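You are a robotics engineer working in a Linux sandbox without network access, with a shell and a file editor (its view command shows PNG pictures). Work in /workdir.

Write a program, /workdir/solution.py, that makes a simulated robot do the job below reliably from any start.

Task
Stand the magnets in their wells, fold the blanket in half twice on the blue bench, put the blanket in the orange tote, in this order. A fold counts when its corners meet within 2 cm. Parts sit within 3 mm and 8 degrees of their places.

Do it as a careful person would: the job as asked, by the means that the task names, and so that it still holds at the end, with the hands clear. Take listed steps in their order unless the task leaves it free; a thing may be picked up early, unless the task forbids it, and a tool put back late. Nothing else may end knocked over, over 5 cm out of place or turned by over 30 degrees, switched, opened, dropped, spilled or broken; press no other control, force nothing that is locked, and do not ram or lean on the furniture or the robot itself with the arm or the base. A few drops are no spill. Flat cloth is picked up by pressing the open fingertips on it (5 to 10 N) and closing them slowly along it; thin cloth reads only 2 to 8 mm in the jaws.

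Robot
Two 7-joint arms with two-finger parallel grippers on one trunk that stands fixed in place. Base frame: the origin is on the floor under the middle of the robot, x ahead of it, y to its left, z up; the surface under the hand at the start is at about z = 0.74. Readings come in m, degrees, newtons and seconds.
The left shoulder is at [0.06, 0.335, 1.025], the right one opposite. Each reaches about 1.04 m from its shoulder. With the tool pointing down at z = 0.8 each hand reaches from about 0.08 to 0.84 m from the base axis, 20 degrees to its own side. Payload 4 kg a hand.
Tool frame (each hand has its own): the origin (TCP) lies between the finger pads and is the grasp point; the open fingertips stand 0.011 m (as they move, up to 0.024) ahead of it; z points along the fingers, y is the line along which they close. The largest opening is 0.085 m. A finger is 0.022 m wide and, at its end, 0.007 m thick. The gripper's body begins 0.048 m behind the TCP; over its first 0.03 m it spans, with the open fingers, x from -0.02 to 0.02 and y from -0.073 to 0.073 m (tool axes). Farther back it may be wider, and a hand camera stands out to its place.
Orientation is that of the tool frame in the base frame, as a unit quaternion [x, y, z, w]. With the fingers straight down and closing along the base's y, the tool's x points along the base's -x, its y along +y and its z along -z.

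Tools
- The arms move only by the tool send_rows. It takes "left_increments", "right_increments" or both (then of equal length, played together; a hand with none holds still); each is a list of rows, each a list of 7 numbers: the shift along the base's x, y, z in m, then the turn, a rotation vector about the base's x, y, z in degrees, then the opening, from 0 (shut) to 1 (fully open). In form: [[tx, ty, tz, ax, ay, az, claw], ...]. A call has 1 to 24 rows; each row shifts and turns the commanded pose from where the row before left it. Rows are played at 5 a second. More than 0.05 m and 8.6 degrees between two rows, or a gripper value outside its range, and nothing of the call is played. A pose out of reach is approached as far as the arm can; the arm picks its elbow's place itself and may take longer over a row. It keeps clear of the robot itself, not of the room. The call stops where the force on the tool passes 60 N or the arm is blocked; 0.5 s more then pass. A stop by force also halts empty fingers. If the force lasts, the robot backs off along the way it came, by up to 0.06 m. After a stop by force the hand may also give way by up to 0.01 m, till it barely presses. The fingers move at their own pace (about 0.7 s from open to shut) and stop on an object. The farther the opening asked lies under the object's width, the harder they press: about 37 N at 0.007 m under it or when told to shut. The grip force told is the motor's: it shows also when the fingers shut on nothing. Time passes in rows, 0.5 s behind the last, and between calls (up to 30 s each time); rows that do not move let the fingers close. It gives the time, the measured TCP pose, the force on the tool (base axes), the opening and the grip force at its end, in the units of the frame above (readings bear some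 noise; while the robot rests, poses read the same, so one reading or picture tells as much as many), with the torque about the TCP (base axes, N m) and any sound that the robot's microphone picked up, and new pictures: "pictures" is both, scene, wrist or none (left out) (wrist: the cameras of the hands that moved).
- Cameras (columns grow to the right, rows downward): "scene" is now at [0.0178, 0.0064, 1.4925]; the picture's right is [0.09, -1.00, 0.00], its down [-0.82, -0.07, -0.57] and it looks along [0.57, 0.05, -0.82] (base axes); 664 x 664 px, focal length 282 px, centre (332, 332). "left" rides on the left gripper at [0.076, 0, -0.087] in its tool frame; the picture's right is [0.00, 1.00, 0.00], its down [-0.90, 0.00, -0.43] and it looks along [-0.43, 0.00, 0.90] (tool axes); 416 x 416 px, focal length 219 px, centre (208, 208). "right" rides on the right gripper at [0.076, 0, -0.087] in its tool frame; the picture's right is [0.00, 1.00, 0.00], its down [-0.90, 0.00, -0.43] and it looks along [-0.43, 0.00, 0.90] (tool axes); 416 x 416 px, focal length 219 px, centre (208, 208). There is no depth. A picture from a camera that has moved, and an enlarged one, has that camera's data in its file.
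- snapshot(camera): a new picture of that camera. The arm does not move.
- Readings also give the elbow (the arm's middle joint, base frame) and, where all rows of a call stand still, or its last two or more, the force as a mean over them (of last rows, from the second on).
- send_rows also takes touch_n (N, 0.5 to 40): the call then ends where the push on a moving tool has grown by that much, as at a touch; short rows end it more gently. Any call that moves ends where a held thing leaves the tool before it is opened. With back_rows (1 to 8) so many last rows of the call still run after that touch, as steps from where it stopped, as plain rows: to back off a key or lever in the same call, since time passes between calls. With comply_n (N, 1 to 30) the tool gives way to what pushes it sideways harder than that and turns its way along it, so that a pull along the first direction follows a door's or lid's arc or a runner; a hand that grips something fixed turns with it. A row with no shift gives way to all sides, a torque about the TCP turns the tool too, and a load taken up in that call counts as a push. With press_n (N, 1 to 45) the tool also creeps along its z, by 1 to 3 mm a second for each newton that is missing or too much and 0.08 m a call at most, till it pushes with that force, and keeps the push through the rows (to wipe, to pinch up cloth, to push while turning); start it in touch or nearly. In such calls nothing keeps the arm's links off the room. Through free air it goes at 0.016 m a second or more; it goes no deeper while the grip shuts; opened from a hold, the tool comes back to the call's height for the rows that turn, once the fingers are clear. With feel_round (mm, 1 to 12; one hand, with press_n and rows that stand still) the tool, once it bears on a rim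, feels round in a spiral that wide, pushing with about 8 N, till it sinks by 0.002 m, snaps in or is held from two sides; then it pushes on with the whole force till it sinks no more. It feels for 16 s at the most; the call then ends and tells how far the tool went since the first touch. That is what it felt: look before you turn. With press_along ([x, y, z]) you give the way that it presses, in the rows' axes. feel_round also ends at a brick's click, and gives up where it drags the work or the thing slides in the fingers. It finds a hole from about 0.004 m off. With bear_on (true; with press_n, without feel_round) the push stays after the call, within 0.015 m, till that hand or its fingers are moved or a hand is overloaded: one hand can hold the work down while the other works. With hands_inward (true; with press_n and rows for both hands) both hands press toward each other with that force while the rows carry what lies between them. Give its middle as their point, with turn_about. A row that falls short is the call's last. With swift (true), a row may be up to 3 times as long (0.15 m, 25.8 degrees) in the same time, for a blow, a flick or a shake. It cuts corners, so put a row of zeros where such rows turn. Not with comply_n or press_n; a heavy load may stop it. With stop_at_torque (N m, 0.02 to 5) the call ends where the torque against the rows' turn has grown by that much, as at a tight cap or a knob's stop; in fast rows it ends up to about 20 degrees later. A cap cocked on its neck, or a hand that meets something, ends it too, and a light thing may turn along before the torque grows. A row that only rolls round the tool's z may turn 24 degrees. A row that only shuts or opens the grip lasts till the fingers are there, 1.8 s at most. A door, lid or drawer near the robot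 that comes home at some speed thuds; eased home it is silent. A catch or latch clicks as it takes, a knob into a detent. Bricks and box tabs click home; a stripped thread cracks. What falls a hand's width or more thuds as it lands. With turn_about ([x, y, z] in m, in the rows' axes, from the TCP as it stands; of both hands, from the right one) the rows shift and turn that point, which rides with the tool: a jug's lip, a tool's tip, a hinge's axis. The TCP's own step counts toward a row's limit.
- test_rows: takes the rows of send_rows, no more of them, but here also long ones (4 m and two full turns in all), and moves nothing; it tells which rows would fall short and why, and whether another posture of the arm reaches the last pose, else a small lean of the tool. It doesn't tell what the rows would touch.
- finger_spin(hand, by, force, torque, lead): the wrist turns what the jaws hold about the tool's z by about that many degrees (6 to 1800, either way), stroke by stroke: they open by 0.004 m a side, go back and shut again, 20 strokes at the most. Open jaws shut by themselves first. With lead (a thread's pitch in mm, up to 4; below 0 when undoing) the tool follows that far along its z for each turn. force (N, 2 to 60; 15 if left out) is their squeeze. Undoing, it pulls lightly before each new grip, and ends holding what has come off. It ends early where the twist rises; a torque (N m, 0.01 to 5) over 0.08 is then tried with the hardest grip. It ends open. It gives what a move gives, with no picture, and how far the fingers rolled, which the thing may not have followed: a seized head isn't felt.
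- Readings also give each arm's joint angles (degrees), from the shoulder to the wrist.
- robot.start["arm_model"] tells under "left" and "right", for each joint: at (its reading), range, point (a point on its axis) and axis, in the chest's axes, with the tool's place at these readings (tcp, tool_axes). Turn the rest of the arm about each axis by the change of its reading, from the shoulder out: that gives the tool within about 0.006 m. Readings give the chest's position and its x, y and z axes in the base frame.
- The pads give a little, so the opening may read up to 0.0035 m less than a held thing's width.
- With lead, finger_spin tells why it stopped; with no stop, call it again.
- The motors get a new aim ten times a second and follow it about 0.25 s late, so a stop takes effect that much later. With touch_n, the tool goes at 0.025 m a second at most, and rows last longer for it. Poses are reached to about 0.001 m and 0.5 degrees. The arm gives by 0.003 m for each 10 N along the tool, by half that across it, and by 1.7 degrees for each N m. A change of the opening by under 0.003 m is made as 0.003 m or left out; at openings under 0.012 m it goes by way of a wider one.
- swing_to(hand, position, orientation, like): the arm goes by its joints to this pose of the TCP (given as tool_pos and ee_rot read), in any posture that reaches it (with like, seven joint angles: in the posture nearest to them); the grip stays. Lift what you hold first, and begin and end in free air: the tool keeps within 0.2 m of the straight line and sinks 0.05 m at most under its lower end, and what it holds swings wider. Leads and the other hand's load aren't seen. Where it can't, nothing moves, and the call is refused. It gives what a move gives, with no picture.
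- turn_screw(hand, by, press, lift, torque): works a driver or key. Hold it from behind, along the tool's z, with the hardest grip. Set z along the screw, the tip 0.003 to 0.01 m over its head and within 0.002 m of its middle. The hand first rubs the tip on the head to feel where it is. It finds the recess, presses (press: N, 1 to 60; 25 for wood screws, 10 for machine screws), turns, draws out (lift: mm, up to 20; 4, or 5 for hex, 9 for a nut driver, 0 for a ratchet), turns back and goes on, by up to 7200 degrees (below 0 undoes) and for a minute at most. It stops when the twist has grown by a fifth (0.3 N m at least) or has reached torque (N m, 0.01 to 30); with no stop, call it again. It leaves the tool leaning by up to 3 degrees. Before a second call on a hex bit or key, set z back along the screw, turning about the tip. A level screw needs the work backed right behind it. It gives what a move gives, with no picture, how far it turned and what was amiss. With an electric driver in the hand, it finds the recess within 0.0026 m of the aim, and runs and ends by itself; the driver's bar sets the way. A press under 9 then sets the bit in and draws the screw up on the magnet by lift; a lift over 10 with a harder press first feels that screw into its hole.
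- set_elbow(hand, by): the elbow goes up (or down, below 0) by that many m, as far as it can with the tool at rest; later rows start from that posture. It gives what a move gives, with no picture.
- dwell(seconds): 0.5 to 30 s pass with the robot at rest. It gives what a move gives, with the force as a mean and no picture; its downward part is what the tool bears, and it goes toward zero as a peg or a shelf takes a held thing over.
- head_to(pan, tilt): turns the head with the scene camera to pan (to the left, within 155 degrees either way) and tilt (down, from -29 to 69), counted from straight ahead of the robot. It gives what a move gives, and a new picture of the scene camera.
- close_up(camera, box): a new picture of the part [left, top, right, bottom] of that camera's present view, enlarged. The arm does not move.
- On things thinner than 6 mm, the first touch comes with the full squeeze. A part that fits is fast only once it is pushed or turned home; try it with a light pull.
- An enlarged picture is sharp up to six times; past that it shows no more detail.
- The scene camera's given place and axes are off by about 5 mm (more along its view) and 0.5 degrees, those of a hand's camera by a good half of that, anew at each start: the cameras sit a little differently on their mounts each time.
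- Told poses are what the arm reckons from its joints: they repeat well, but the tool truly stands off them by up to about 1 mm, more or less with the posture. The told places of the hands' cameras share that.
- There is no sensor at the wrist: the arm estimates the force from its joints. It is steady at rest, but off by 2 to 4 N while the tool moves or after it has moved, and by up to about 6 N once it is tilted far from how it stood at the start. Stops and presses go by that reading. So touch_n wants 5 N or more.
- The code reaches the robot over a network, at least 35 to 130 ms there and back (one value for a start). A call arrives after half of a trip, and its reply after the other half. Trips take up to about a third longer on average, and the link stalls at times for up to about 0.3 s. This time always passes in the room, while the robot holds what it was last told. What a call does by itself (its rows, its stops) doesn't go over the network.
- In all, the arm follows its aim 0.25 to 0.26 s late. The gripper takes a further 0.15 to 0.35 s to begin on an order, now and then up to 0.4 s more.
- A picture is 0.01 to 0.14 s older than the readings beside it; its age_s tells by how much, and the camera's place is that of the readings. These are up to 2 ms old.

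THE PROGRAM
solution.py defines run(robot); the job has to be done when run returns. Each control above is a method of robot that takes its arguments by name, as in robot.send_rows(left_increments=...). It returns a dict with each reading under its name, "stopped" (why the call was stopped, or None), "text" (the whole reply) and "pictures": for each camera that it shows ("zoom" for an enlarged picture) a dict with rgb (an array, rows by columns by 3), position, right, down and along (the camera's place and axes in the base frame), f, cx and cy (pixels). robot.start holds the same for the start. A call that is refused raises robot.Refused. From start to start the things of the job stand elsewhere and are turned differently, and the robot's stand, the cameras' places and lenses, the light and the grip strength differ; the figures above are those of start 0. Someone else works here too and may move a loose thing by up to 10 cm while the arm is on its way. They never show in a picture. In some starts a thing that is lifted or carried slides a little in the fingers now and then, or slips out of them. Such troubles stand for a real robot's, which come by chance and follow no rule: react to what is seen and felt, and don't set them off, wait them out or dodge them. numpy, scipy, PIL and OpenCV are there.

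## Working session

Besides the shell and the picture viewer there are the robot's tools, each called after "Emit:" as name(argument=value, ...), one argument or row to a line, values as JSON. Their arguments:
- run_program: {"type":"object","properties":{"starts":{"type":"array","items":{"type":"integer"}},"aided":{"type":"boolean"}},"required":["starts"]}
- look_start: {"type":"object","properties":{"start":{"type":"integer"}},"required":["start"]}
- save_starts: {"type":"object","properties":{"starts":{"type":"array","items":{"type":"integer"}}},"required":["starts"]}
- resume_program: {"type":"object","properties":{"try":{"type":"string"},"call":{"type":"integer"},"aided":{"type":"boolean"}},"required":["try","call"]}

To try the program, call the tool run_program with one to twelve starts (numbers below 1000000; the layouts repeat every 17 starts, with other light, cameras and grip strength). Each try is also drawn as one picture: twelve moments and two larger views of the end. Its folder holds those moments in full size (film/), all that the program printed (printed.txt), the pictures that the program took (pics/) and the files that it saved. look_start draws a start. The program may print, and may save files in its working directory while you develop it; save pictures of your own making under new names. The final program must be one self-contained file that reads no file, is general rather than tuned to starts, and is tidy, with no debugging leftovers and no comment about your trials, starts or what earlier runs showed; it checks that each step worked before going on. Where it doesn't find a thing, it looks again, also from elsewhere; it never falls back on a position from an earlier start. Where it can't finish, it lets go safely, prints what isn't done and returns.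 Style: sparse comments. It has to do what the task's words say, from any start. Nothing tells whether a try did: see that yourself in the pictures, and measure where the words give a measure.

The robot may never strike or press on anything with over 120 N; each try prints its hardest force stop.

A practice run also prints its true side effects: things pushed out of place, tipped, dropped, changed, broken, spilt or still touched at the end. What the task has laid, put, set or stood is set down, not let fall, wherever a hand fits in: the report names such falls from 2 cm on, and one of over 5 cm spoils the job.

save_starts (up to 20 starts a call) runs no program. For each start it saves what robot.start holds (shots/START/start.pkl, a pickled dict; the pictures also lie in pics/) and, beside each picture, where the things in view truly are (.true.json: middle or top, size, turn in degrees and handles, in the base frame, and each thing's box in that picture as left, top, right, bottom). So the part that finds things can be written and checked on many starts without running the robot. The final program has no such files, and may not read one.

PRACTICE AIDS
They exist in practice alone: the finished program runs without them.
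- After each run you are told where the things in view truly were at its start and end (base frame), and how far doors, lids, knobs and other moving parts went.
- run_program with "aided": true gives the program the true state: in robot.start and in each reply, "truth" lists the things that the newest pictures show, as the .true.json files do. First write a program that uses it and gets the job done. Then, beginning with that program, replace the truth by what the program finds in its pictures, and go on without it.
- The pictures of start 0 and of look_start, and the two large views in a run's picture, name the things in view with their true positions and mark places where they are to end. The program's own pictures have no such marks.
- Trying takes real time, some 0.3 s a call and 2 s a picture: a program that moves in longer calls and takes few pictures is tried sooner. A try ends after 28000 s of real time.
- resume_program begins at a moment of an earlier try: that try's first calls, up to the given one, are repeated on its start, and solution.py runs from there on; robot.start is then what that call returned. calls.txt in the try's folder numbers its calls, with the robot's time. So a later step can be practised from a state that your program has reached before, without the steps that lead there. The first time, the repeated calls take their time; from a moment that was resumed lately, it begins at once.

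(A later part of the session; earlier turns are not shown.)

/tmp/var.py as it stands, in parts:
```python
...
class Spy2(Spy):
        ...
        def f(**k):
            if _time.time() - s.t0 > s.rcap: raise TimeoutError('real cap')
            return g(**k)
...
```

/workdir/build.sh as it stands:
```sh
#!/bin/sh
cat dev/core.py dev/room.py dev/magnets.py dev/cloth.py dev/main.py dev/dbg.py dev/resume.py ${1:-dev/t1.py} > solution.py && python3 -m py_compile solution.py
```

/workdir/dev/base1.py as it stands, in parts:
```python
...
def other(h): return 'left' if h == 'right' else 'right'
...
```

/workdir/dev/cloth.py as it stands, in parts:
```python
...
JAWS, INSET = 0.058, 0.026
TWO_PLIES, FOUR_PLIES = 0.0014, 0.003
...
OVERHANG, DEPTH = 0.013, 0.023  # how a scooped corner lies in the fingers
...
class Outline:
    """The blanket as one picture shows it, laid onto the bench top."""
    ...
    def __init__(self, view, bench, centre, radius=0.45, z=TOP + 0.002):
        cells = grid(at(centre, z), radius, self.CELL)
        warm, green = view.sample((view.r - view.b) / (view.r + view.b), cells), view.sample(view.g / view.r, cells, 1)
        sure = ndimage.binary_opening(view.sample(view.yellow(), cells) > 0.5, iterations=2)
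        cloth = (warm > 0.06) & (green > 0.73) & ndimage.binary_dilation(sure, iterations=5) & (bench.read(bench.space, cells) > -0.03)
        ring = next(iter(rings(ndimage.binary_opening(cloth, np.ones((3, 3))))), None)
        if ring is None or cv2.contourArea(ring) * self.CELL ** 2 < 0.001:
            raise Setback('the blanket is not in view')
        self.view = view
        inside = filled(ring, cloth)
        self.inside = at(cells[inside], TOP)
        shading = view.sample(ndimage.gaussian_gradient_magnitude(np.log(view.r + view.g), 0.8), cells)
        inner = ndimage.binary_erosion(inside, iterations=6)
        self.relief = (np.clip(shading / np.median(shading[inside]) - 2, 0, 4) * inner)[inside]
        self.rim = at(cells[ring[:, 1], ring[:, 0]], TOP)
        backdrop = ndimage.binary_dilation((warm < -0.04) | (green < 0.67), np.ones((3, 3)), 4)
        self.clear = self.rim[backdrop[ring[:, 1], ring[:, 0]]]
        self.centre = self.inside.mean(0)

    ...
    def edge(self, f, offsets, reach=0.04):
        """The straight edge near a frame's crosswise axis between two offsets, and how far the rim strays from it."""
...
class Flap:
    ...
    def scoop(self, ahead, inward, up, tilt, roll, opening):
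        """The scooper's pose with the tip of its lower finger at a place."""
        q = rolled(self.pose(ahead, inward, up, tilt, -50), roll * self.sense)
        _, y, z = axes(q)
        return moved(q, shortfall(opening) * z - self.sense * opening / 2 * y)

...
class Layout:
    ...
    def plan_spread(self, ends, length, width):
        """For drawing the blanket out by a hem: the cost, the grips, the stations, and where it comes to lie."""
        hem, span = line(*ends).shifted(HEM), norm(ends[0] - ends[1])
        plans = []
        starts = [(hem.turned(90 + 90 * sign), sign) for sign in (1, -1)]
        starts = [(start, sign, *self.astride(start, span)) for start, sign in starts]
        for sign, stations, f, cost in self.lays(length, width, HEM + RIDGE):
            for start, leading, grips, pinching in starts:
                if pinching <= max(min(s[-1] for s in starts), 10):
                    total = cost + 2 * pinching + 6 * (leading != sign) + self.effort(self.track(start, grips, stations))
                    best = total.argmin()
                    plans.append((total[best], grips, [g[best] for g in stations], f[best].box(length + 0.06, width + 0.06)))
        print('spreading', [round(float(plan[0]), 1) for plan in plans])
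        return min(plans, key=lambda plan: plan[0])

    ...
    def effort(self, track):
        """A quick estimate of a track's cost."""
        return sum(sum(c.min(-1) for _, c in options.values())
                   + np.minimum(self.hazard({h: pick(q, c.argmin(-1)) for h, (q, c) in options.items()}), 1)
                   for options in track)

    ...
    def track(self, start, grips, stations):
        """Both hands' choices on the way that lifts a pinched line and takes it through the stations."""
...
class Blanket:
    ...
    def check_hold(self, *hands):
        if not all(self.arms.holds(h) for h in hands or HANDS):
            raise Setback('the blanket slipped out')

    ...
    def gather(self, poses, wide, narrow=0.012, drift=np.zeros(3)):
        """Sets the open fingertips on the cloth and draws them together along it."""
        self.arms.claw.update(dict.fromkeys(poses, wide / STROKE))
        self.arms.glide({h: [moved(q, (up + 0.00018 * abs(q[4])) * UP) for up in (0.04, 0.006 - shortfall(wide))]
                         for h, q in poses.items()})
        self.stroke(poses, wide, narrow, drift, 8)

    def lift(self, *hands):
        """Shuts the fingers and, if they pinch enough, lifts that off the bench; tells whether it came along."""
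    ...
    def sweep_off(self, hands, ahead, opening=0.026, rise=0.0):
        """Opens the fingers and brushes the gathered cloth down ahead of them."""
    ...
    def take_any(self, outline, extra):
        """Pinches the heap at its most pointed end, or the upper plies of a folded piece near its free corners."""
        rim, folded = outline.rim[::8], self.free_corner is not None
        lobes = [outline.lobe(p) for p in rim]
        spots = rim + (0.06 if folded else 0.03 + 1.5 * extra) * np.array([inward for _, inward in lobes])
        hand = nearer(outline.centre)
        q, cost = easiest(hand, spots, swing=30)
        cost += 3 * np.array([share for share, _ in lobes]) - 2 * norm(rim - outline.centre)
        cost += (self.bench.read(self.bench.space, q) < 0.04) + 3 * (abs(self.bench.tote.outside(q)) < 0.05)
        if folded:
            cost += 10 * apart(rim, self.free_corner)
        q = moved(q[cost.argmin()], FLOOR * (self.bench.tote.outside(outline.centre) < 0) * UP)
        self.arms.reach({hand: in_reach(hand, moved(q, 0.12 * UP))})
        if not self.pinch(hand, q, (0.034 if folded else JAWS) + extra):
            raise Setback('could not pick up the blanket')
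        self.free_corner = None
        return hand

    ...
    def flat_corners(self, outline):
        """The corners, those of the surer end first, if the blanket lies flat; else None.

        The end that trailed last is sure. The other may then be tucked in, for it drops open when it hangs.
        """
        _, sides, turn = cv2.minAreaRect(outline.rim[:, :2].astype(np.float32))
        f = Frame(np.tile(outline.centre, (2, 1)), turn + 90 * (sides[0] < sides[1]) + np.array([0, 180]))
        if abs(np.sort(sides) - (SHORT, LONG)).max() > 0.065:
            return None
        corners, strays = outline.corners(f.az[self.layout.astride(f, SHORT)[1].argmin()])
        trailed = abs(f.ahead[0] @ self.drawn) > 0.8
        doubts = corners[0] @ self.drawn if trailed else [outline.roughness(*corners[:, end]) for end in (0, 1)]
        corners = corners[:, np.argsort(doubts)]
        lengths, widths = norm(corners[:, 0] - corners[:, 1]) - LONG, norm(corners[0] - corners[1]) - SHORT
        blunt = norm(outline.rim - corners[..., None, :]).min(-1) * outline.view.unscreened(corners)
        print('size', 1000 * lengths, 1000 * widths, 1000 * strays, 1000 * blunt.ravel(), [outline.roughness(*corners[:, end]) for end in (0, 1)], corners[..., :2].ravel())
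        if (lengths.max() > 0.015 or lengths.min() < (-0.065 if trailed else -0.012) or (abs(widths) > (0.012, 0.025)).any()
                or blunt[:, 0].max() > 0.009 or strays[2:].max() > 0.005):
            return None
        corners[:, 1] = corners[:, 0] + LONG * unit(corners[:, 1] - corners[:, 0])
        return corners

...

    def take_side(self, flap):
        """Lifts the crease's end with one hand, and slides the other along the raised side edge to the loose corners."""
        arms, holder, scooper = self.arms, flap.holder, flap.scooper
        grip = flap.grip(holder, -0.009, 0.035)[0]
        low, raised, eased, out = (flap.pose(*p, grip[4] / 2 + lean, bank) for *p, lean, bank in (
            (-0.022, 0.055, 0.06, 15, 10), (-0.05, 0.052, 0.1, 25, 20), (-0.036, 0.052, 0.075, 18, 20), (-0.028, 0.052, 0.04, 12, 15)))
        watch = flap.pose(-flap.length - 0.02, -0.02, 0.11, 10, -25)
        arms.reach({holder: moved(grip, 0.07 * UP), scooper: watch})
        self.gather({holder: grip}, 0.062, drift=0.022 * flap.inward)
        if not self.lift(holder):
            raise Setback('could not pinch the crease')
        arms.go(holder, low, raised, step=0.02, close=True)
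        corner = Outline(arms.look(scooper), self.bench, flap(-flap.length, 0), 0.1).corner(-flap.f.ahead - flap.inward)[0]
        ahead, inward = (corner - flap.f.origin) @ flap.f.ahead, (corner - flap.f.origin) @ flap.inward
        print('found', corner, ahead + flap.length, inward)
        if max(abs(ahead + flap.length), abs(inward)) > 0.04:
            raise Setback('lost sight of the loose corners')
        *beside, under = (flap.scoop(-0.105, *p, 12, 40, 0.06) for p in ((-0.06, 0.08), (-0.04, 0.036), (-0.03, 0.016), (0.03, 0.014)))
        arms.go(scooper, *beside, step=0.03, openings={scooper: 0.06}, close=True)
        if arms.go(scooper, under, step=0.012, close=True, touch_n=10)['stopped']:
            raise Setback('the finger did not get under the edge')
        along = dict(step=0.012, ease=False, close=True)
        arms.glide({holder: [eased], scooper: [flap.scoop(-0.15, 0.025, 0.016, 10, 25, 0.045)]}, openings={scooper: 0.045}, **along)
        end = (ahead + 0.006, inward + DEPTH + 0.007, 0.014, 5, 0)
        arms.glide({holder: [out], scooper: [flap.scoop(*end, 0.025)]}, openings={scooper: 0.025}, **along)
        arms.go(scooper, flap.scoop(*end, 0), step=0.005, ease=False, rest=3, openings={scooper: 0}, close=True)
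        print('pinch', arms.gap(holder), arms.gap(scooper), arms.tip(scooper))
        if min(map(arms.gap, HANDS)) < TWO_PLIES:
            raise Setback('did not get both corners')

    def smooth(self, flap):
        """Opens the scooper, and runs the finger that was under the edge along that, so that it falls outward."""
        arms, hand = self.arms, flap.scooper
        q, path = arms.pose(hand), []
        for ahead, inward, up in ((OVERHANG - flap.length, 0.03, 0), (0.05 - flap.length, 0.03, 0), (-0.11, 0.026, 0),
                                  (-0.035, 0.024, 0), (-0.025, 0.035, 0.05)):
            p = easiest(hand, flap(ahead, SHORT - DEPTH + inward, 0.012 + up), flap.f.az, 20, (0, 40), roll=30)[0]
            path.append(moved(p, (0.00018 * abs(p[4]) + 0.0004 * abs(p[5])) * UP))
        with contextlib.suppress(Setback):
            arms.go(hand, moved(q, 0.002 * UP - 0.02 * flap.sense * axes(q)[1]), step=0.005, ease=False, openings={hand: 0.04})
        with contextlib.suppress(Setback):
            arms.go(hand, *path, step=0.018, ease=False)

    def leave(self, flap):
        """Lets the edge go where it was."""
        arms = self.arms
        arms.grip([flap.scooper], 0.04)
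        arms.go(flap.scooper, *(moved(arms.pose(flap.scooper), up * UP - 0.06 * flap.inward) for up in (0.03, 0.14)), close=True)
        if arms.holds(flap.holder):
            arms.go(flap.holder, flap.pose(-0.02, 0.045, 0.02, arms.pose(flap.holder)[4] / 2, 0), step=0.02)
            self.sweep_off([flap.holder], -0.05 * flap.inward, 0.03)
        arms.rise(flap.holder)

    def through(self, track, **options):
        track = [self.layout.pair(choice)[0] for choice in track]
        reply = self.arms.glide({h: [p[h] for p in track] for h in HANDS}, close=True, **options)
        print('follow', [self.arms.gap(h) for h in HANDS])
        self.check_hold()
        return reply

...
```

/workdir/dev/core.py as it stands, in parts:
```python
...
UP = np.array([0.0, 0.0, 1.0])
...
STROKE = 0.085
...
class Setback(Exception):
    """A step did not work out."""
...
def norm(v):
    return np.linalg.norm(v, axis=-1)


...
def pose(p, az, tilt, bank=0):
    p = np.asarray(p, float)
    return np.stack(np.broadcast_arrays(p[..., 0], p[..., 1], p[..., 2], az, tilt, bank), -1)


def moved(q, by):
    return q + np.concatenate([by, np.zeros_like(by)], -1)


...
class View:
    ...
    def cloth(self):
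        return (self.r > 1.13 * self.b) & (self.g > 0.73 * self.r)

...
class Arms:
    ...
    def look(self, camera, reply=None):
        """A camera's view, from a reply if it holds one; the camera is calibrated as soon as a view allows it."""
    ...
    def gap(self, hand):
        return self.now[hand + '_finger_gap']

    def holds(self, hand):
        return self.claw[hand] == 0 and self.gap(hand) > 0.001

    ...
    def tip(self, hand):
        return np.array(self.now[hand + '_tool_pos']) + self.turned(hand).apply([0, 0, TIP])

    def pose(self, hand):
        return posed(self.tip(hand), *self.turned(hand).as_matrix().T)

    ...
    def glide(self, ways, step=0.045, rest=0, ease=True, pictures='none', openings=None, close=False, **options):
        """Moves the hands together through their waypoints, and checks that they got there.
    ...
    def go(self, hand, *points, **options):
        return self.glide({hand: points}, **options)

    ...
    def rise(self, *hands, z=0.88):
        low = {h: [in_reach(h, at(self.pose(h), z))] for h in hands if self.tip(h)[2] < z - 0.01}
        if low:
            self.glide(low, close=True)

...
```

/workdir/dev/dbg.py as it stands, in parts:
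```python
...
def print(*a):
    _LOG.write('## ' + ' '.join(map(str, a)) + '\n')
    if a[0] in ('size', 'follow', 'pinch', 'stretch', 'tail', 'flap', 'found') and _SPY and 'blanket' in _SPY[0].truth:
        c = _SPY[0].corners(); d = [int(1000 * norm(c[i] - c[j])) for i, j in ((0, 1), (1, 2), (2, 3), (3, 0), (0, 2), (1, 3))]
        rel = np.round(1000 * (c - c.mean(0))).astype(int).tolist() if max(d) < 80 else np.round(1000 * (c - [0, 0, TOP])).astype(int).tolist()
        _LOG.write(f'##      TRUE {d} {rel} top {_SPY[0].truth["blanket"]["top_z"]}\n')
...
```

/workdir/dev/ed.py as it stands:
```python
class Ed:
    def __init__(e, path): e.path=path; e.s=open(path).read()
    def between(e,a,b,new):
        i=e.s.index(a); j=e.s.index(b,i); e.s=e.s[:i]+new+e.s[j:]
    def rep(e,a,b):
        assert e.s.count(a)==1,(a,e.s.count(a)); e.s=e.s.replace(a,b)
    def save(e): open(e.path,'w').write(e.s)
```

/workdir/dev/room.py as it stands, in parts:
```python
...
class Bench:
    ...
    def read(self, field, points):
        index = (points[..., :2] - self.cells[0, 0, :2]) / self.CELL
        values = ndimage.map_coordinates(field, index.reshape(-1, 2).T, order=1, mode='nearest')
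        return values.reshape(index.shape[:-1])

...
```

View /workdir/v/a.png

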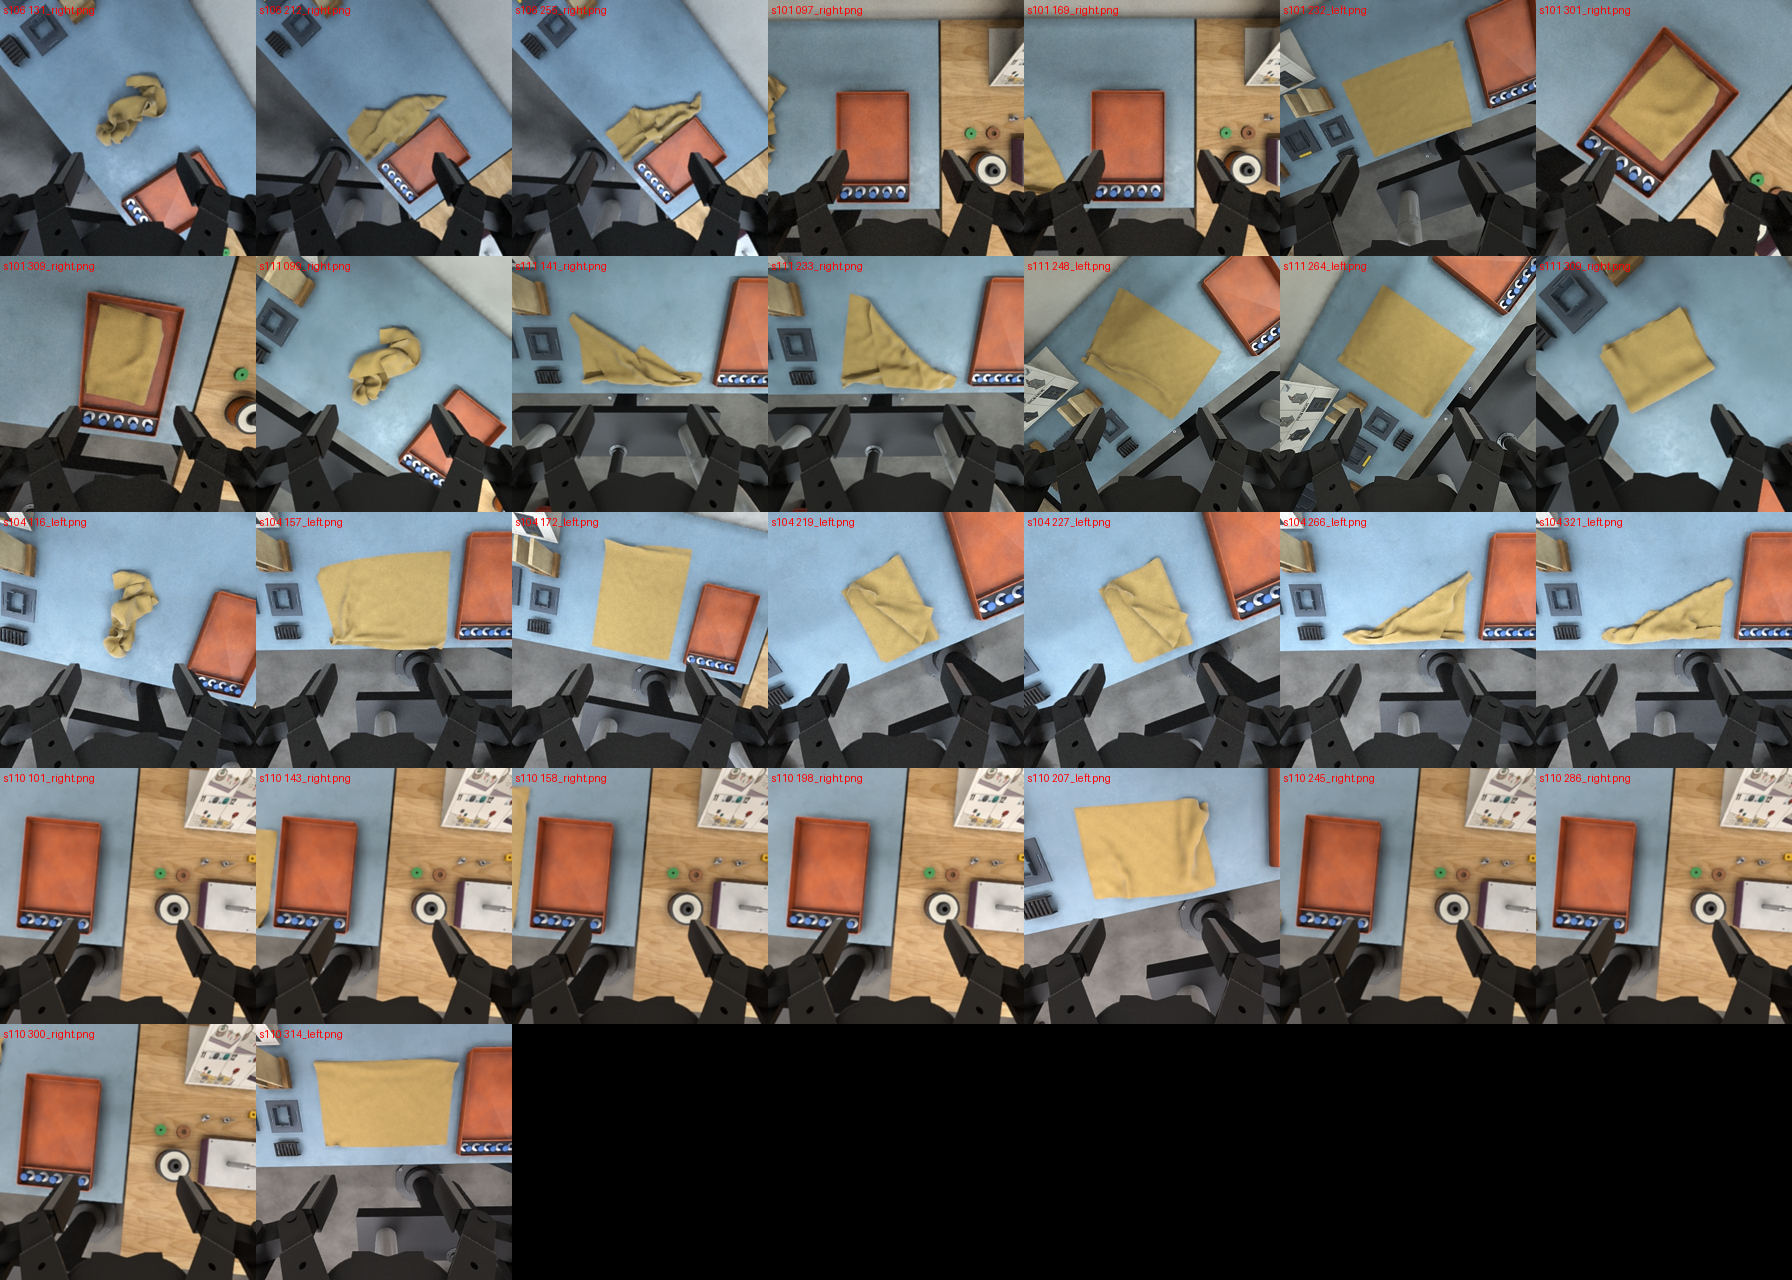

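```bash
cd /workdir && cp dev/cloth.py dev/cloth_v093.py && cat > /tmp/e.py <<'EOF'
exec(open('dev/ed.py').read())
e=Ed('dev/cloth.py')
e.rep("(warm < -0.04) | (green < 0.67), np.ones((3, 3)), 4)","(warm < -0.04) | (green < 0.72), np.ones((3, 3)), 4)")
e.rep("total = cost + 2 * pinching + 6 * (leading != sign) + self.effort(self.track(start, grips, stations))",
      "overturning = (leading != sign) * (6 if length > width else 25)  # leaves the hem tucked under\n                    total = cost + 2 * pinching + overturning + self.effort(self.track(start, grips, stations))")
e.rep("or blunt[:, 0].max() > 0.009 or strays","or (blunt > (0.009, 0.015)).any() or strays")
e.between("    def take_side(self, flap):","    def smooth(self, flap):",'''    def loose_corner(self, flap):
        """Where the scooper's camera sees the near end of the side edge."""
        near = flap(-flap.length, 0)
        corner = Outline(self.arms.look(flap.scooper), self.bench, near, 0.1).corner(-flap.f.ahead - flap.inward)[0]
        print('found', corner, (corner - near) @ flap.f.ahead, (corner - near) @ flap.inward)
        if norm(corner - near) > 0.06:
            raise Setback('lost sight of the loose corners')
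        return corner

    def scoop_side(self, flap, corner, pull, eased, out):
        """Puts a finger under the raised side edge, slides it to the loose corners, and shuts on them; tells whether it has them."""
        arms, holder, scooper = self.arms, flap.holder, flap.scooper
        ahead, inward = (corner - flap.f.origin) @ flap.f.ahead, (corner - flap.f.origin) @ flap.inward
        *beside, under = (moved(flap.scoop(-0.105, *p, 12, 40, 0.06), pull)
                          for p in ((-0.06, 0.08), (-0.04, 0.036), (-0.03, 0.016), (0.03, 0.014)))
        arms.go(scooper, *beside, step=0.03, openings={scooper: 0.06}, close=True)
        if arms.go(scooper, under, step=0.012, close=True, touch_n=10)['stopped']:
            return False
        along = dict(step=0.012, ease=False, close=True)
        arms.glide({holder: [moved(eased, pull)], scooper: [moved(flap.scoop(-0.15, 0.025, 0.016, 10, 25, 0.045), pull)]},
                   openings={scooper: 0.045}, **along)
        end = (ahead + 0.006, inward + DEPTH + 0.007, 0.014, 5, 0)
        arms.glide({holder: [moved(out, pull)], scooper: [flap.scoop(*end, 0.025)]}, openings={scooper: 0.025}, **along)
        arms.go(scooper, flap.scoop(*end, 0), step=0.005, ease=False, rest=3, openings={scooper: 0}, close=True)
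        print('pinch', arms.gap(holder), arms.gap(scooper), arms.tip(scooper))
        return arms.gap(scooper) > TWO_PLIES

    def take_side(self, flap):
        """Lifts the crease's end with one hand till the side edge is nearly taut, and takes the loose corners with the other."""
        arms, holder, scooper = self.arms, flap.holder, flap.scooper
        grip = flap.grip(holder, -0.009, 0.035)[0]
        low, raised, eased, out = (flap.pose(*p, grip[4] / 2 + lean, bank) for *p, lean, bank in (
            (-0.022, 0.055, 0.06, 15, 10), (-0.05, 0.052, 0.1, 25, 20), (-0.036, 0.052, 0.075, 18, 20), (-0.028, 0.052, 0.04, 12, 15)))
        watch = flap.pose(-flap.length - 0.02, -0.02, 0.11, 10, -25)
        arms.reach({holder: moved(grip, 0.07 * UP), scooper: watch})
        self.gather({holder: grip}, 0.062, drift=0.022 * flap.inward)
        if not self.lift(holder):
            raise Setback('could not pinch the crease')
        arms.go(holder, low, raised, step=0.02, close=True)
        pull = np.zeros(3)
        for reach in flap.length - np.array([0.015, 0.01, 0.007]):
            self.check_hold(holder)
            corner = self.loose_corner(flap)
            slack = min(reach - norm(raised[:3] + pull - corner), 0.02)
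            if slack > 0.003:
                pull = pull + slack * (flap.f.ahead + 0.4 * flap.inward)
                arms.go(holder, moved(raised, pull), step=0.008, ease=False, close=True)
                corner = self.loose_corner(flap)
            if self.scoop_side(flap, corner, pull, eased, out):
                return self.check_hold()
            print('SETBACK scoop', arms.now['time'])
            self.back_out(flap)
            arms.glide({holder: [moved(raised, pull)], scooper: [watch]}, step=0.02, openings={scooper: STROKE}, close=True)
        raise Setback('did not get both corners')

''')
e.between("    def leave(self, flap):","    def through(self",'''    def back_out(self, flap):
        arms = self.arms
        arms.grip([flap.scooper], 0.04)
        arms.go(flap.scooper, *(moved(arms.pose(flap.scooper), up * UP - 0.06 * flap.inward) for up in (0.03, 0.1)), close=True)

    def leave(self, flap):
        """Lets the edge go where it was."""
        arms = self.arms
        self.back_out(flap)
        if arms.holds(flap.holder):
            arms.go(flap.holder, flap.pose(-0.02, 0.045, 0.02, arms.pose(flap.holder)[4] / 2, 0), step=0.02)
            self.sweep_off([flap.holder], -0.05 * flap.inward, 0.03)
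        arms.rise(flap.holder)

''')
e.rep("(0.034 if folded else JAWS) + extra","(0.042 if folded else JAWS) + extra")
e.save()
EOF
python3 /tmp/e.py && cat dev/chk3.py | head -30; sed -n 5,80p dev/fake.py; grep -l 'STAGE flat' runs/*_start{4,21,38,55,89}/log.txt; grep -n -A22 '^def choices' dev/core.py; grep -n -A25 '^def strain' dev/core.py
```

```text
exec(open('/workdir/dev/off.py').read()); exec(open('/workdir/dev/resume.py').read())
np.set_printoptions(precision=3,suppress=True,linewidth=200,legacy='1.25')
class R: start={}
def setup(s):
    T={t['name']:t for t in truth(s%17)}['tote']
    arms,bench=resumed(R,T['centre'][:2],wrap(T['yaw']+90.0)); return arms,bench
if __name__=='__main__':
  for f,s in (('062_start0/pics/084_left',0),('062_start0/pics/101_left',0),('062_start15/pics/064_left',15),('060_start15/pics/084_left',15),('060_start2/pics/077_left',2)):
    arms,bench=setup(s); b=Blanket(arms,bench,0.0275); print('==',f)
    o=Outline(balanced(load('runs/'+f+'.png')),bench,bench.tote(0,0.4))
    print('hidden',(~o.view.unscreened(o.rim)).mean())
    try: print(b.flat_corners(o))
    except Setback as e: print(e)
    for bl,*hem in o.hems():
        t=time.time(); p=b.layout.plan_spread(*hem); print('  blemish',bl,'cost',p[0],'%.1fs'%(time.time()-t), bench.tote.local(p[3].mean(0)))
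  for s in (2,3,4,15,1,7,9):
    arms,bench=setup(s); tote=bench.tote
    for name,pts in (('tote',tote.shifted(0,RIM).box(0.42,0.3)),('heap',Frame(tote(0.03,0.42),tote.az).box(0.4,0.4)),('rough',Frame(tote(0,0.4),tote.az).box(SHORT+.06,LONG+.06)),('sheet',Frame(tote(0.06,0.33),tote.az).box(LONG+.06,SHORT+.06)),('half',Frame(tote(-0.06,0.33),tote.az).box(LONG/2+.08,SHORT+.08)),('packet',Frame(tote(-0.06,0.27),tote.az).box(LONG/2+.08,SHORT/2+.08))):
        t=time.time(); o={h:sightings(h,pts) for h in HANDS}; h=min(o,key=lambda h:o[h][1].min()); q=o[h][0][o[h][1].argmin()]
        x,y,z=axes(q); rays=pts-(q[:3]+0.076*x-0.111*z); d=rays@(0.9*z-0.43*x); a,b_=screened(rays@y/d,rays@(-0.9*x-0.43*z)/d)
        print(s,name,h,'cost %.1f'%o[h][1].min(),'up %.2f'%(q[2]-TOP),'back %.2f'%apart(q[:3],pts.mean(0)),'turn %d tilt %d'%(wrap(q[3]-outward(h,pts.mean(0))),q[4]),'strain %.1f'%strain(h,q),'out %.2f shade %.2f/%d'%(a.max(),b_.max(),(b_>0).sum()),'%.2fs'%(time.time()-t))
    def __init__(s, pics=()):
        s.start = dict(start(2)); s.st = {k: v for k, v in s.start.items() if k != 'pictures'}; s.pics = list(pics); s.n = 0
    def reply(s, want=()):
        r = dict(s.st); r['pictures'] = {}; r['stopped'] = None
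        if want:
            p = s.pics.pop(0) if len(s.pics) > 1 else s.pics[0]
            r['pictures'] = {k: load(p) for k in want}
        return r
    def send_rows(s, pictures='none', **k):
        for h in HANDS:
            rows = k.get(h + '_increments')
            if rows is None: continue
            assert 1 <= len(rows) <= 24
            for row in rows:
                assert norm(np.array(row[:3])) <= 0.05 and norm(np.array(row[3:6])) <= 8.6 and 0 <= row[6] <= 1, row
                s.st[h + '_tool_pos'] = (np.array(s.st[h + '_tool_pos']) + row[:3]).tolist()
                s.st[h + '_ee_rot'] = (Rotation.from_rotvec(row[3:6], degrees=True) * Rotation.from_quat(s.st[h + '_ee_rot'])).as_quat().tolist()
            s.st[h + '_finger_gap'] = max(0.004, row[6] * 0.084); s.st[h + '_grasp_force'] = 30; s.st[h + '_ft_force'] = [0, 0, 8]; n = len(rows)
        s.st['time'] += 0.2 * n + 0.6
        return s.reply(HANDS if pictures != 'none' else ())
    def snapshot(s, camera): return s.reply([camera])
    def close_up(s, camera, box): return s.reply(['zoom'])
    def swing_to(s, hand, position, orientation, like):
        s.st[hand + '_tool_pos'], s.st[hand + '_ee_rot'] = position, orientation; return s.reply()
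Arms.at_ease = lambda s, h: True
def make(pics):
    r = Fake(pics); arms, bench = resumed(r, (0.62, -0.065)); arms.gain = {h: np.array([.9966, 1, .9757]) for h in HANDS}
    arms.reach({}); return r, arms, Blanket(arms, bench, 0.0275)
if __name__ == '__main__':
    P = 'runs/092_start53/pics/'
    r, arms, b = make([P + n + '.png' for n in ('122_left', '123_left', '124_zoom', '125_left', '126_zoom')])
    f = Frame(np.array([0.55, 0.223, TOP]), 0.0)
    try: b.check_packet(f)
    except Setback as e: print('setback', e)
    r.pics = [P + n + '.png' for n in ('122_left', '123_left', '124_zoom', '125_left', '126_zoom') * 1 + ('147_right', '147_right', '148_zoom', '149_left', '150_zoom')]
    arms.now['time'] = r.st['time'] = 3000
    survey_tote = lambda a, t: (t, None)
    print('miss', b.put_away(f))
    r.st['time'] = arms.now['time'] = 10
    r.pics = [P + '147_right.png']
    o = b.find(); print(b.flat_corners(o), b.spreads(o), b.free_corner)
    _p = b.pinch
    b.pinch = lambda h, q, op: (print(h, q, op, b.bench.tote.local(q), strain(h, q)), _p(h, q, op))[1]
    h = b.take_any(o, 0)
    arms.go(h, moved(arms.pose(h), 0.2 * UP)); b.put_down(); print(arms.tip(h))
    c = np.array([[[0.9, 0.48, TOP], [0.425, 0.48, TOP]], [[0.9, 0.125, TOP], [0.425, 0.125, TOP]]])
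    b.refine = lambda c: None
    print(b.fold_once(c).origin)
169:def choices(hand, p, az=None, tilt=25, tilts=(0, 40), swing=0, roll=0):
170-    """Poses at each point p round the wished heading and tilt, and their costs."""
171-    p = np.asarray(p, float)
172-    az = outward(hand, p) if az is None else np.broadcast_to(az, p.shape[:-1])
173-    grid = np.meshgrid(np.arange(-swing, swing + 1, 15), np.arange(tilts[0], tilts[1] + 1, 10 if roll else 5),
174-                       np.arange(-roll, roll + 1, 15))
175-    turns, leans, rolls = (a.ravel() for a in grid)
176-    q = pose(p[..., None, :], az[..., None] + turns, leans, rolls)
177-    return q, strain(hand, q) + straightness(hand, q) + (turns / 150) ** 2 + ((leans - tilt) / 80) ** 2 + (rolls / 45) ** 2
178-
179-
180-def pick(poses, index):
181-    return np.take_along_axis(poses, index[..., None, None], -2)[..., 0, :]
182-
183-
184-def easiest(hand, p, *wishes, **freedom):
185-    """The least strained of the choices, and its cost."""
186-    q, cost = choices(hand, p, *wishes, **freedom)
187-    return pick(q, cost.argmin(-1)), cost.min(-1)
188-
189-
190-def resting(hand, focus):
191-    """A pose out of the way of work at a point."""
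149:def strain(hand, q):
150-    """0 where the arm is at ease, 1 near the end of a joint's range."""
151-    wrist, elbow = joints(hand, q)
152-    span = norm(wrist - SHOULDER[hand])
153-    bend = np.degrees(np.arccos(np.clip((unit(wrist - elbow) * axes(q)[2]).sum(-1), -1, 1)))
154-    turn = np.abs(wrap(q[..., 3] - outward(hand, wrist)))
155-    lead = ((elbow - SHOULDER[hand]) * way(outward(hand, wrist))).sum(-1)
156-    parts = [(span - 0.63) / 0.09, (span - 0.7) / 0.01, (0.36 - span) / 0.09, (0.3 - span) / 0.02,
157-             (bend - 85) / 40, (bend - 108) / 5, (turn - 100) / 50, (0.06 - lead) / 0.08]
158-    return sum(np.maximum(p, 0) ** 2 for p in parts)
159-
160-
161-def straightness(hand, q):
162-    """Grows as the wrist nears its straight posture, where it may flip over."""
163-    wrist, elbow = joints(hand, q)
164-    out = way(outward(hand, wrist))
165-    fore, tool = (np.degrees(np.arctan2((v * out).sum(-1), -v[..., 2])) for v in (wrist - elbow, axes(q)[2]))
166-    return (np.maximum(20 - (fore - tool), 0) / 50) ** 2
167-
168-
169-def choices(hand, p, az=None, tilt=25, tilts=(0, 40), swing=0, roll=0):
170-    """Poses at each point p round the wished heading and tilt, and their costs."""
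171-    p = np.asarray(p, float)
172-    az = outward(hand, p) if az is None else np.broadcast_to(az, p.shape[:-1])
173-    grid = np.meshgrid(np.arange(-swing, swing + 1, 15), np.arange(tilts[0], tilts[1] + 1, 10 if roll else 5),
174-                       np.arange(-roll, roll + 1, 15))
```

```bash
cd /workdir && grep -B26 -m1 'STAGE rough' runs/093_start106/log.txt | grep -v 'TRUE' | cut -c1-300; for s in 101 103 104 110; do grep -B12 -A8 -m1 'could not pick up' runs/093_start$s/log.txt | grep -E 'lifted|## pinch' | tr '\n' ' '; echo; done; grep -hE '^## (stretch|STAGE rough|hem|flap)' runs/093_start{104,111,110,101,109}/log.txt | cut -c1-110
```

```text
## follow [0.0029, 0.0019]
[164] send_rows carry<holds_edge<lay_roughly<unfold<fold_and_store t=352.8 real=1132  | l [ 0.4884 -0.3451  1.1405] F[-2.6, -1.9, 1.2] gap 0.0024 g6.2 q[ 72  35  18  59   4  39 -18] | r [ 0.6613 -0.5199  1.1402] F[2.1, -2.7, -1.8] gap 0.0019 g31.8 q[-65  72 -94  45  12  84  71]
     c [[0.492, -0.443, 0.947], [0.648, -0.549, 1.12], [0.45, -0.33, 1.123], [0.421, -0.305, 0.842]] open 0.19 top 1.147
[165] send_rows stretch<holds_edge<lay_roughly<unfold<fold_and_store t=355.9 real=1147  | l [ 0.4436 -0.2989  1.1405] F[-3.3, -1.5, 1.6] gap 0.0024 g5.9 q[ 78  26  21  74   8  33 -23] | r [ 0.7044 -0.5631  1.1388] F[2.5, -1.6, -0.7] gap 0.0019 g32.1 q[-46  73 -90   3  15 108  78]
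     > right hand out of reach, approached as far as the arm can: row 7 (row 7: joint 4 at its end (1 is at the shoulder); short by 0.004 m and 0.0 degrees)
     c [[0.512, -0.417, 0.989], [0.691, -0.592, 1.119], [0.409, -0.279, 1.116], [0.417, -0.287, 0.829]] open 0.18 top 1.147
## stretch 0.3712284161733666
[166] send_rows follow<lay_by_edge<lay_roughly<unfold<fold_and_store t=357.5 real=1154  | l [ 0.4507 -0.2921  1.1385] F[-1.9, -2.8, 0.7] gap 0.0024 g6.2 q[ 77  26  20  74   8  34 -22] | r [ 0.7041 -0.5596  1.1383] F[2.8, -2.7, 0.2] gap 0.0019 g31.9 q[-45  73 -92   1  18 109  78]
     > right hand out of reach, approached as far as the arm can: row 2 (row 2: joint 4 at its end (1 is at the shoulder); short by 0.007 m and 4.0 degrees)
     c [[0.512, -0.413, 0.986], [0.691, -0.589, 1.119], [0.416, -0.272, 1.114], [0.425, -0.278, 0.827]] open 0.18 top 1.145
## follow [0.0024, 0.0019]
[167] send_rows follow<lay_by_edge<lay_roughly<unfold<fold_and_store t=358.7 real=1160  | l [ 0.454  -0.2888  1.1314] F[-2.7, -1.8, 1.1] gap 0.0024 g6.1 q[ 77  26  21  74   8  34 -22] | r [ 0.7043 -0.5571  1.1355] F[2.7, -2.7, 0.2] gap 0.0019 g31.5 q[-45  72 -91   1  19 109  78]
     > right hand out of reach, approached as far as the arm can: row 2 (row 2: joint 4 at its end (1 is at the shoulder); short by 0.004 m and 4.0 degrees)
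     c [[0.514, -0.411, 0.979], [0.691, -0.587, 1.117], [0.419, -0.269, 1.108], [0.43, -0.276, 0.82]] open 0.18 top 1.139
## follow [0.0024, 0.0019]
[168] send_rows follow<lay_by_edge<lay_roughly<unfold<fold_and_store t=363.6 real=1192  | l [ 0.3492 -0.3911  0.7871] F[-2.0, 0.9, 1.8] gap 0.0024 g6.0 q[ 72  59   5  60   1  36 -11] | r [ 0.6018 -0.6467  0.7869] F[0.3, 0.5, 1.3] gap 0.0019 g32.1 q[-53  83 -93  62  90  98  66]
     c [[0.377, -0.512, 0.741], [0.597, -0.673, 0.812], [0.319, -0.358, 0.779], [0.419, -0.312, 0.741]] open 0.37 top 0.812
## follow [0.0024, 0.0019]
[169] send_rows grip<let_go<lay_down<lay_by_edge<lay_roughly t=365.3 real=1199  | l [ 0.3498 -0.391   0.7877] F[-2.0, 1.0, 1.6] gap 0.0788 g0.0 q[ 72  59   5  60   1  36 -11] | r [ 0.6019 -0.6467  0.7872] F[0.3, 0.5, 1.4] gap 0.0788 g0.0 q[-53  83 -92  62  90  98  66]
     c [[0.377, -0.512, 0.741], [0.611, -0.701, 0.75], [0.305, -0.372, 0.741], [0.419, -0.312, 0.741]] open 0.38 top 0.783
[170] send_rows rise<let_go<lay_down<lay_by_edge<lay_roughly t=366.9 real=1201  | l [ 0.3498 -0.3905  0.8397] F[-1.3, -0.6, 1.7] gap 0.0788 g0.1 q[ 72  55   4  58   1  42 -10] | r [ 0.6018 -0.6462  0.8401] F[-0.3, 0.3, -0.4] gap 0.0788 g0.1 q[-52  79 -94  59  87 101  67]
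## STAGE rough 366.9
## pinch [(0.0104, 7.4)] ## lifted [(0.002, 7.6)] 
## pinch [(0.0109, 7.8)] ## lifted [(0.0, 4.9)] 
## pinch [(0.0124, 7.5)] ## lifted [(0.0, 33.8)] 
## pinch [(0.0095, 8.5)] ## lifted [(0.002, 7.3)] 
## stretch 0.5673659801736218
## flap [(array([ 0.117, -0.056]), True, 0.373), (array([ 0.117, -0.056]), True, 0.373), (array([ 0.29 , -0.25
## stretch 0.4041536712814814
## STAGE rough 286.0
## hem 0.355 0.004 0.6 0.026 False -269.2666959622281 [0.5774 0.096  0.74  ]
## hem 0.355 0.033 0.0 0.252 False -176.337548484695 [0.7446 0.2598 0.74  ]
## stretch 0.5189265193198342
## flap [(array([ 0.151, -0.062]), True, 0.341), (array([0.096, 0.126]), True, 0.23), (array([ 0.151, -0.063])
## stretch 0.39883408511449203
## STAGE rough 548.9
## stretch 0.4873601340254695
## stretch 0.5056759104154632
## flap [(array([ 0.167, -0.113]), True, 0.377), (array([0.098, 0.111]), True, 0.233), (array([ 0.255, -0.253]
## stretch 0.4187277661869129
## STAGE rough 684.6
## stretch 0.5435803277100691
## flap [(array([0.154, 0.076]), True, 0.364), (array([ 0.081, -0.109]), True, 0.259), (array([0.278, 0.24 ]),
## stretch 0.4211104858615195
## STAGE rough 249.6
## stretch 0.40539435955340747
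## stretch 0.38406106828334574
## stretch 0.4216105676031486
## stretch 0.5319491085700944
## flap [(array([0.109, 0.072]), True, 0.376), (array([0.109, 0.072]), True, 0.376), (array([0.109, 0.072]), T
## stretch 0.4244281272535431
## STAGE rough 470.0
## hem 0.355 0.025 1.65 0.062 True -102.08872749895826 [0.4488 0.0774 0.74  ]
## hem 0.475 0.023 1.42 0.038 False -74.04603884939431 [0.5179 0.086  0.74  ]
## hem 0.355 0.008 0.07 0.031 False 16.06359124685217 [ 0.3456 -0.1464  0.74  ]
## hem 0.475 0.005 0.07 0.021 False -251.08149299584883 [ 0.6172 -0.2384  0.74  ]
## hem 0.355 0.035 1.46 0.039 False -160.8537851914156 [ 0.7866 -0.0073  0.74  ]
## stretch 0.5525813884335955
## stretch 0.5493882174832057
## flap [(array([ 0.124, -0.058]), True, 0.363), (array([ 0.124, -0.058]), True, 0.363), (array([ 0.261, -0.24
## stretch 0.4092900357080947
## STAGE rough 265.6
## hem 0.355 0.034 1.39 0.023 True 89.93487703413723 [0.5957 0.0879 0.74  ]
## hem 0.475 0.086 1.73 0.281 True 2.0269535301818706 [0.4448 0.3635 0.74  ]
## stretch 0.533623182868677
## flap [(array([ 0.15 , -0.068]), True, 0.354), (array([0.083, 0.109]), True, 0.254), (array([ 0.256, -0.209]
## stretch 0.3920798097048654
## STAGE rough 508.2
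## stretch 0.4951818524988973
## flap [(array([ 0.144, -0.034]), True, 0.309), (array([ 0.144, -0.034]), True, 0.309), (array([ 0.25 , -0.19
## stretch 0.38769882982913295
## STAGE rough 611.7
## hem 0.355 0.063 0.5 0.005 True -253.1883630906028 [0.5669 0.1589 0.74  ]
## hem 0.355 0.102 0.32 0.041 True -6.592691381547141 [0.4641 0.3202 0.74  ]
## hem 0.475 0.006 0.29 0.021 False 86.26335600030717 [0.6839 0.1755 0.74  ]
## hem 0.355 0.091 1.6 0.043 True -181.51947682934068 [0.9247 0.2935 0.74  ]
## hem 0.475 0.029 1.43 0.067 False -91.57766452070635 [0.7075 0.4397 0.74  ]
## hem 0.475 0.014 0.44 0.059 False -0.5157559475446192 [0.4882 0.3213 0.74  ]
## hem 0.355 0.077 0.1 0.025 True 87.44755311724398 [0.6264 0.084  0.74  ]
## hem 0.475 -0.011 0.3 0.011 False -181.76793496864352 [0.7715 0.319  0.74  ]
## hem 0.355 0.068 0.41 0.028 True -89.03611086092624 [0.6323 0.5578 0.74  ]
## stretch 0.37574016669582033
## stretch 0.40403030369020354
## stretch 0.5382429397143349
## flap [(array([ 0.125, -0.057]), True, 0.357), (array([ 0.125, -0.057]), True, 0.357), (array([ 0.125, -0.05
## stretch 0.40749261268363346
## STAGE rough 315.9
## stretch 0.4862704690610033
## stretch 0.5600351006236355
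## flap [(array([ 0.109, -0.062]), True, 0.379), (array([ 0.109, -0.062]), True, 0.379), (array([ 0.11 , -0.06
## stretch 0.3962339175612275
## STAGE rough 458.4
## stretch 0.454818902716491
## stretch 0.5003354064032884
## stretch 0.401393432800621
## stretch 0.5871352958926034
## flap [(array([0.099, 0.045]), True, 0.381), (array([0.099, 0.045]), True, 0.381), (array([0.099, 0.045]), T
## stretch 0.4022637624118494
## STAGE rough 283.9
## hem 0.475 0.004 2.34 0.005 False -0.0984906158626302 [ 0.3395 -0.0552  0.74  ]
## hem 0.355 0.056 1.23 0.045 True 86.88119558299536 [ 0.4893 -0.2935  0.74  ]
## hem 0.475 0.008 0.04 0.036 False -182.3910496776648 [ 0.6496 -0.0651  0.74  ]
## hem 0.355 0.041 1.68 0.028 True -92.42889164855062 [0.4998 0.1745 0.74  ]
## hem 0.475 0.008 0.08 0.031 False 0.3279953972379417 [ 0.3522 -0.0546  0.74  ]
## hem 0.355 0.044 0.37 0.044 False 89.14661979871931 [ 0.5138 -0.2934  0.74  ]
## hem 0.475 0.083 0.61 0.286 False -186.1540893314138 [ 0.6811 -0.0195  0.74  ]
## hem 0.355 0.007 0.55 0.036 False -90.82631020495104 [0.5251 0.1778 0.74  ]
## stretch 0.451397464862035
## stretch 0.4547803343107431
## stretch 0.4739104115086528
## stretch 0.5690265539265915
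## flap [(array([0.108, 0.058]), True, 0.381), (array([0.108, 0.058]), True, 0.381), (array([0.12 , 0.068]), F
## stretch 0.4087135110837072
## STAGE rough 702.8
## hem 0.355 0.038 1.46 0.056 False -85.27271821255782 [0.4908 0.1922 0.74  ]
## hem 0.475 0.058 2.28 0.371 False -1.6809286723584904 [ 0.3422 -0.0808  0.74  ]
## hem 0.355 0.011 0.09 0.057 False -266.46435677057923 [ 0.5073 -0.2773  0.74  ]
## hem 0.475 0.003 0.16 0.024 False -175.85512234363605 [ 0.6679 -0.031   0.74  ]
```

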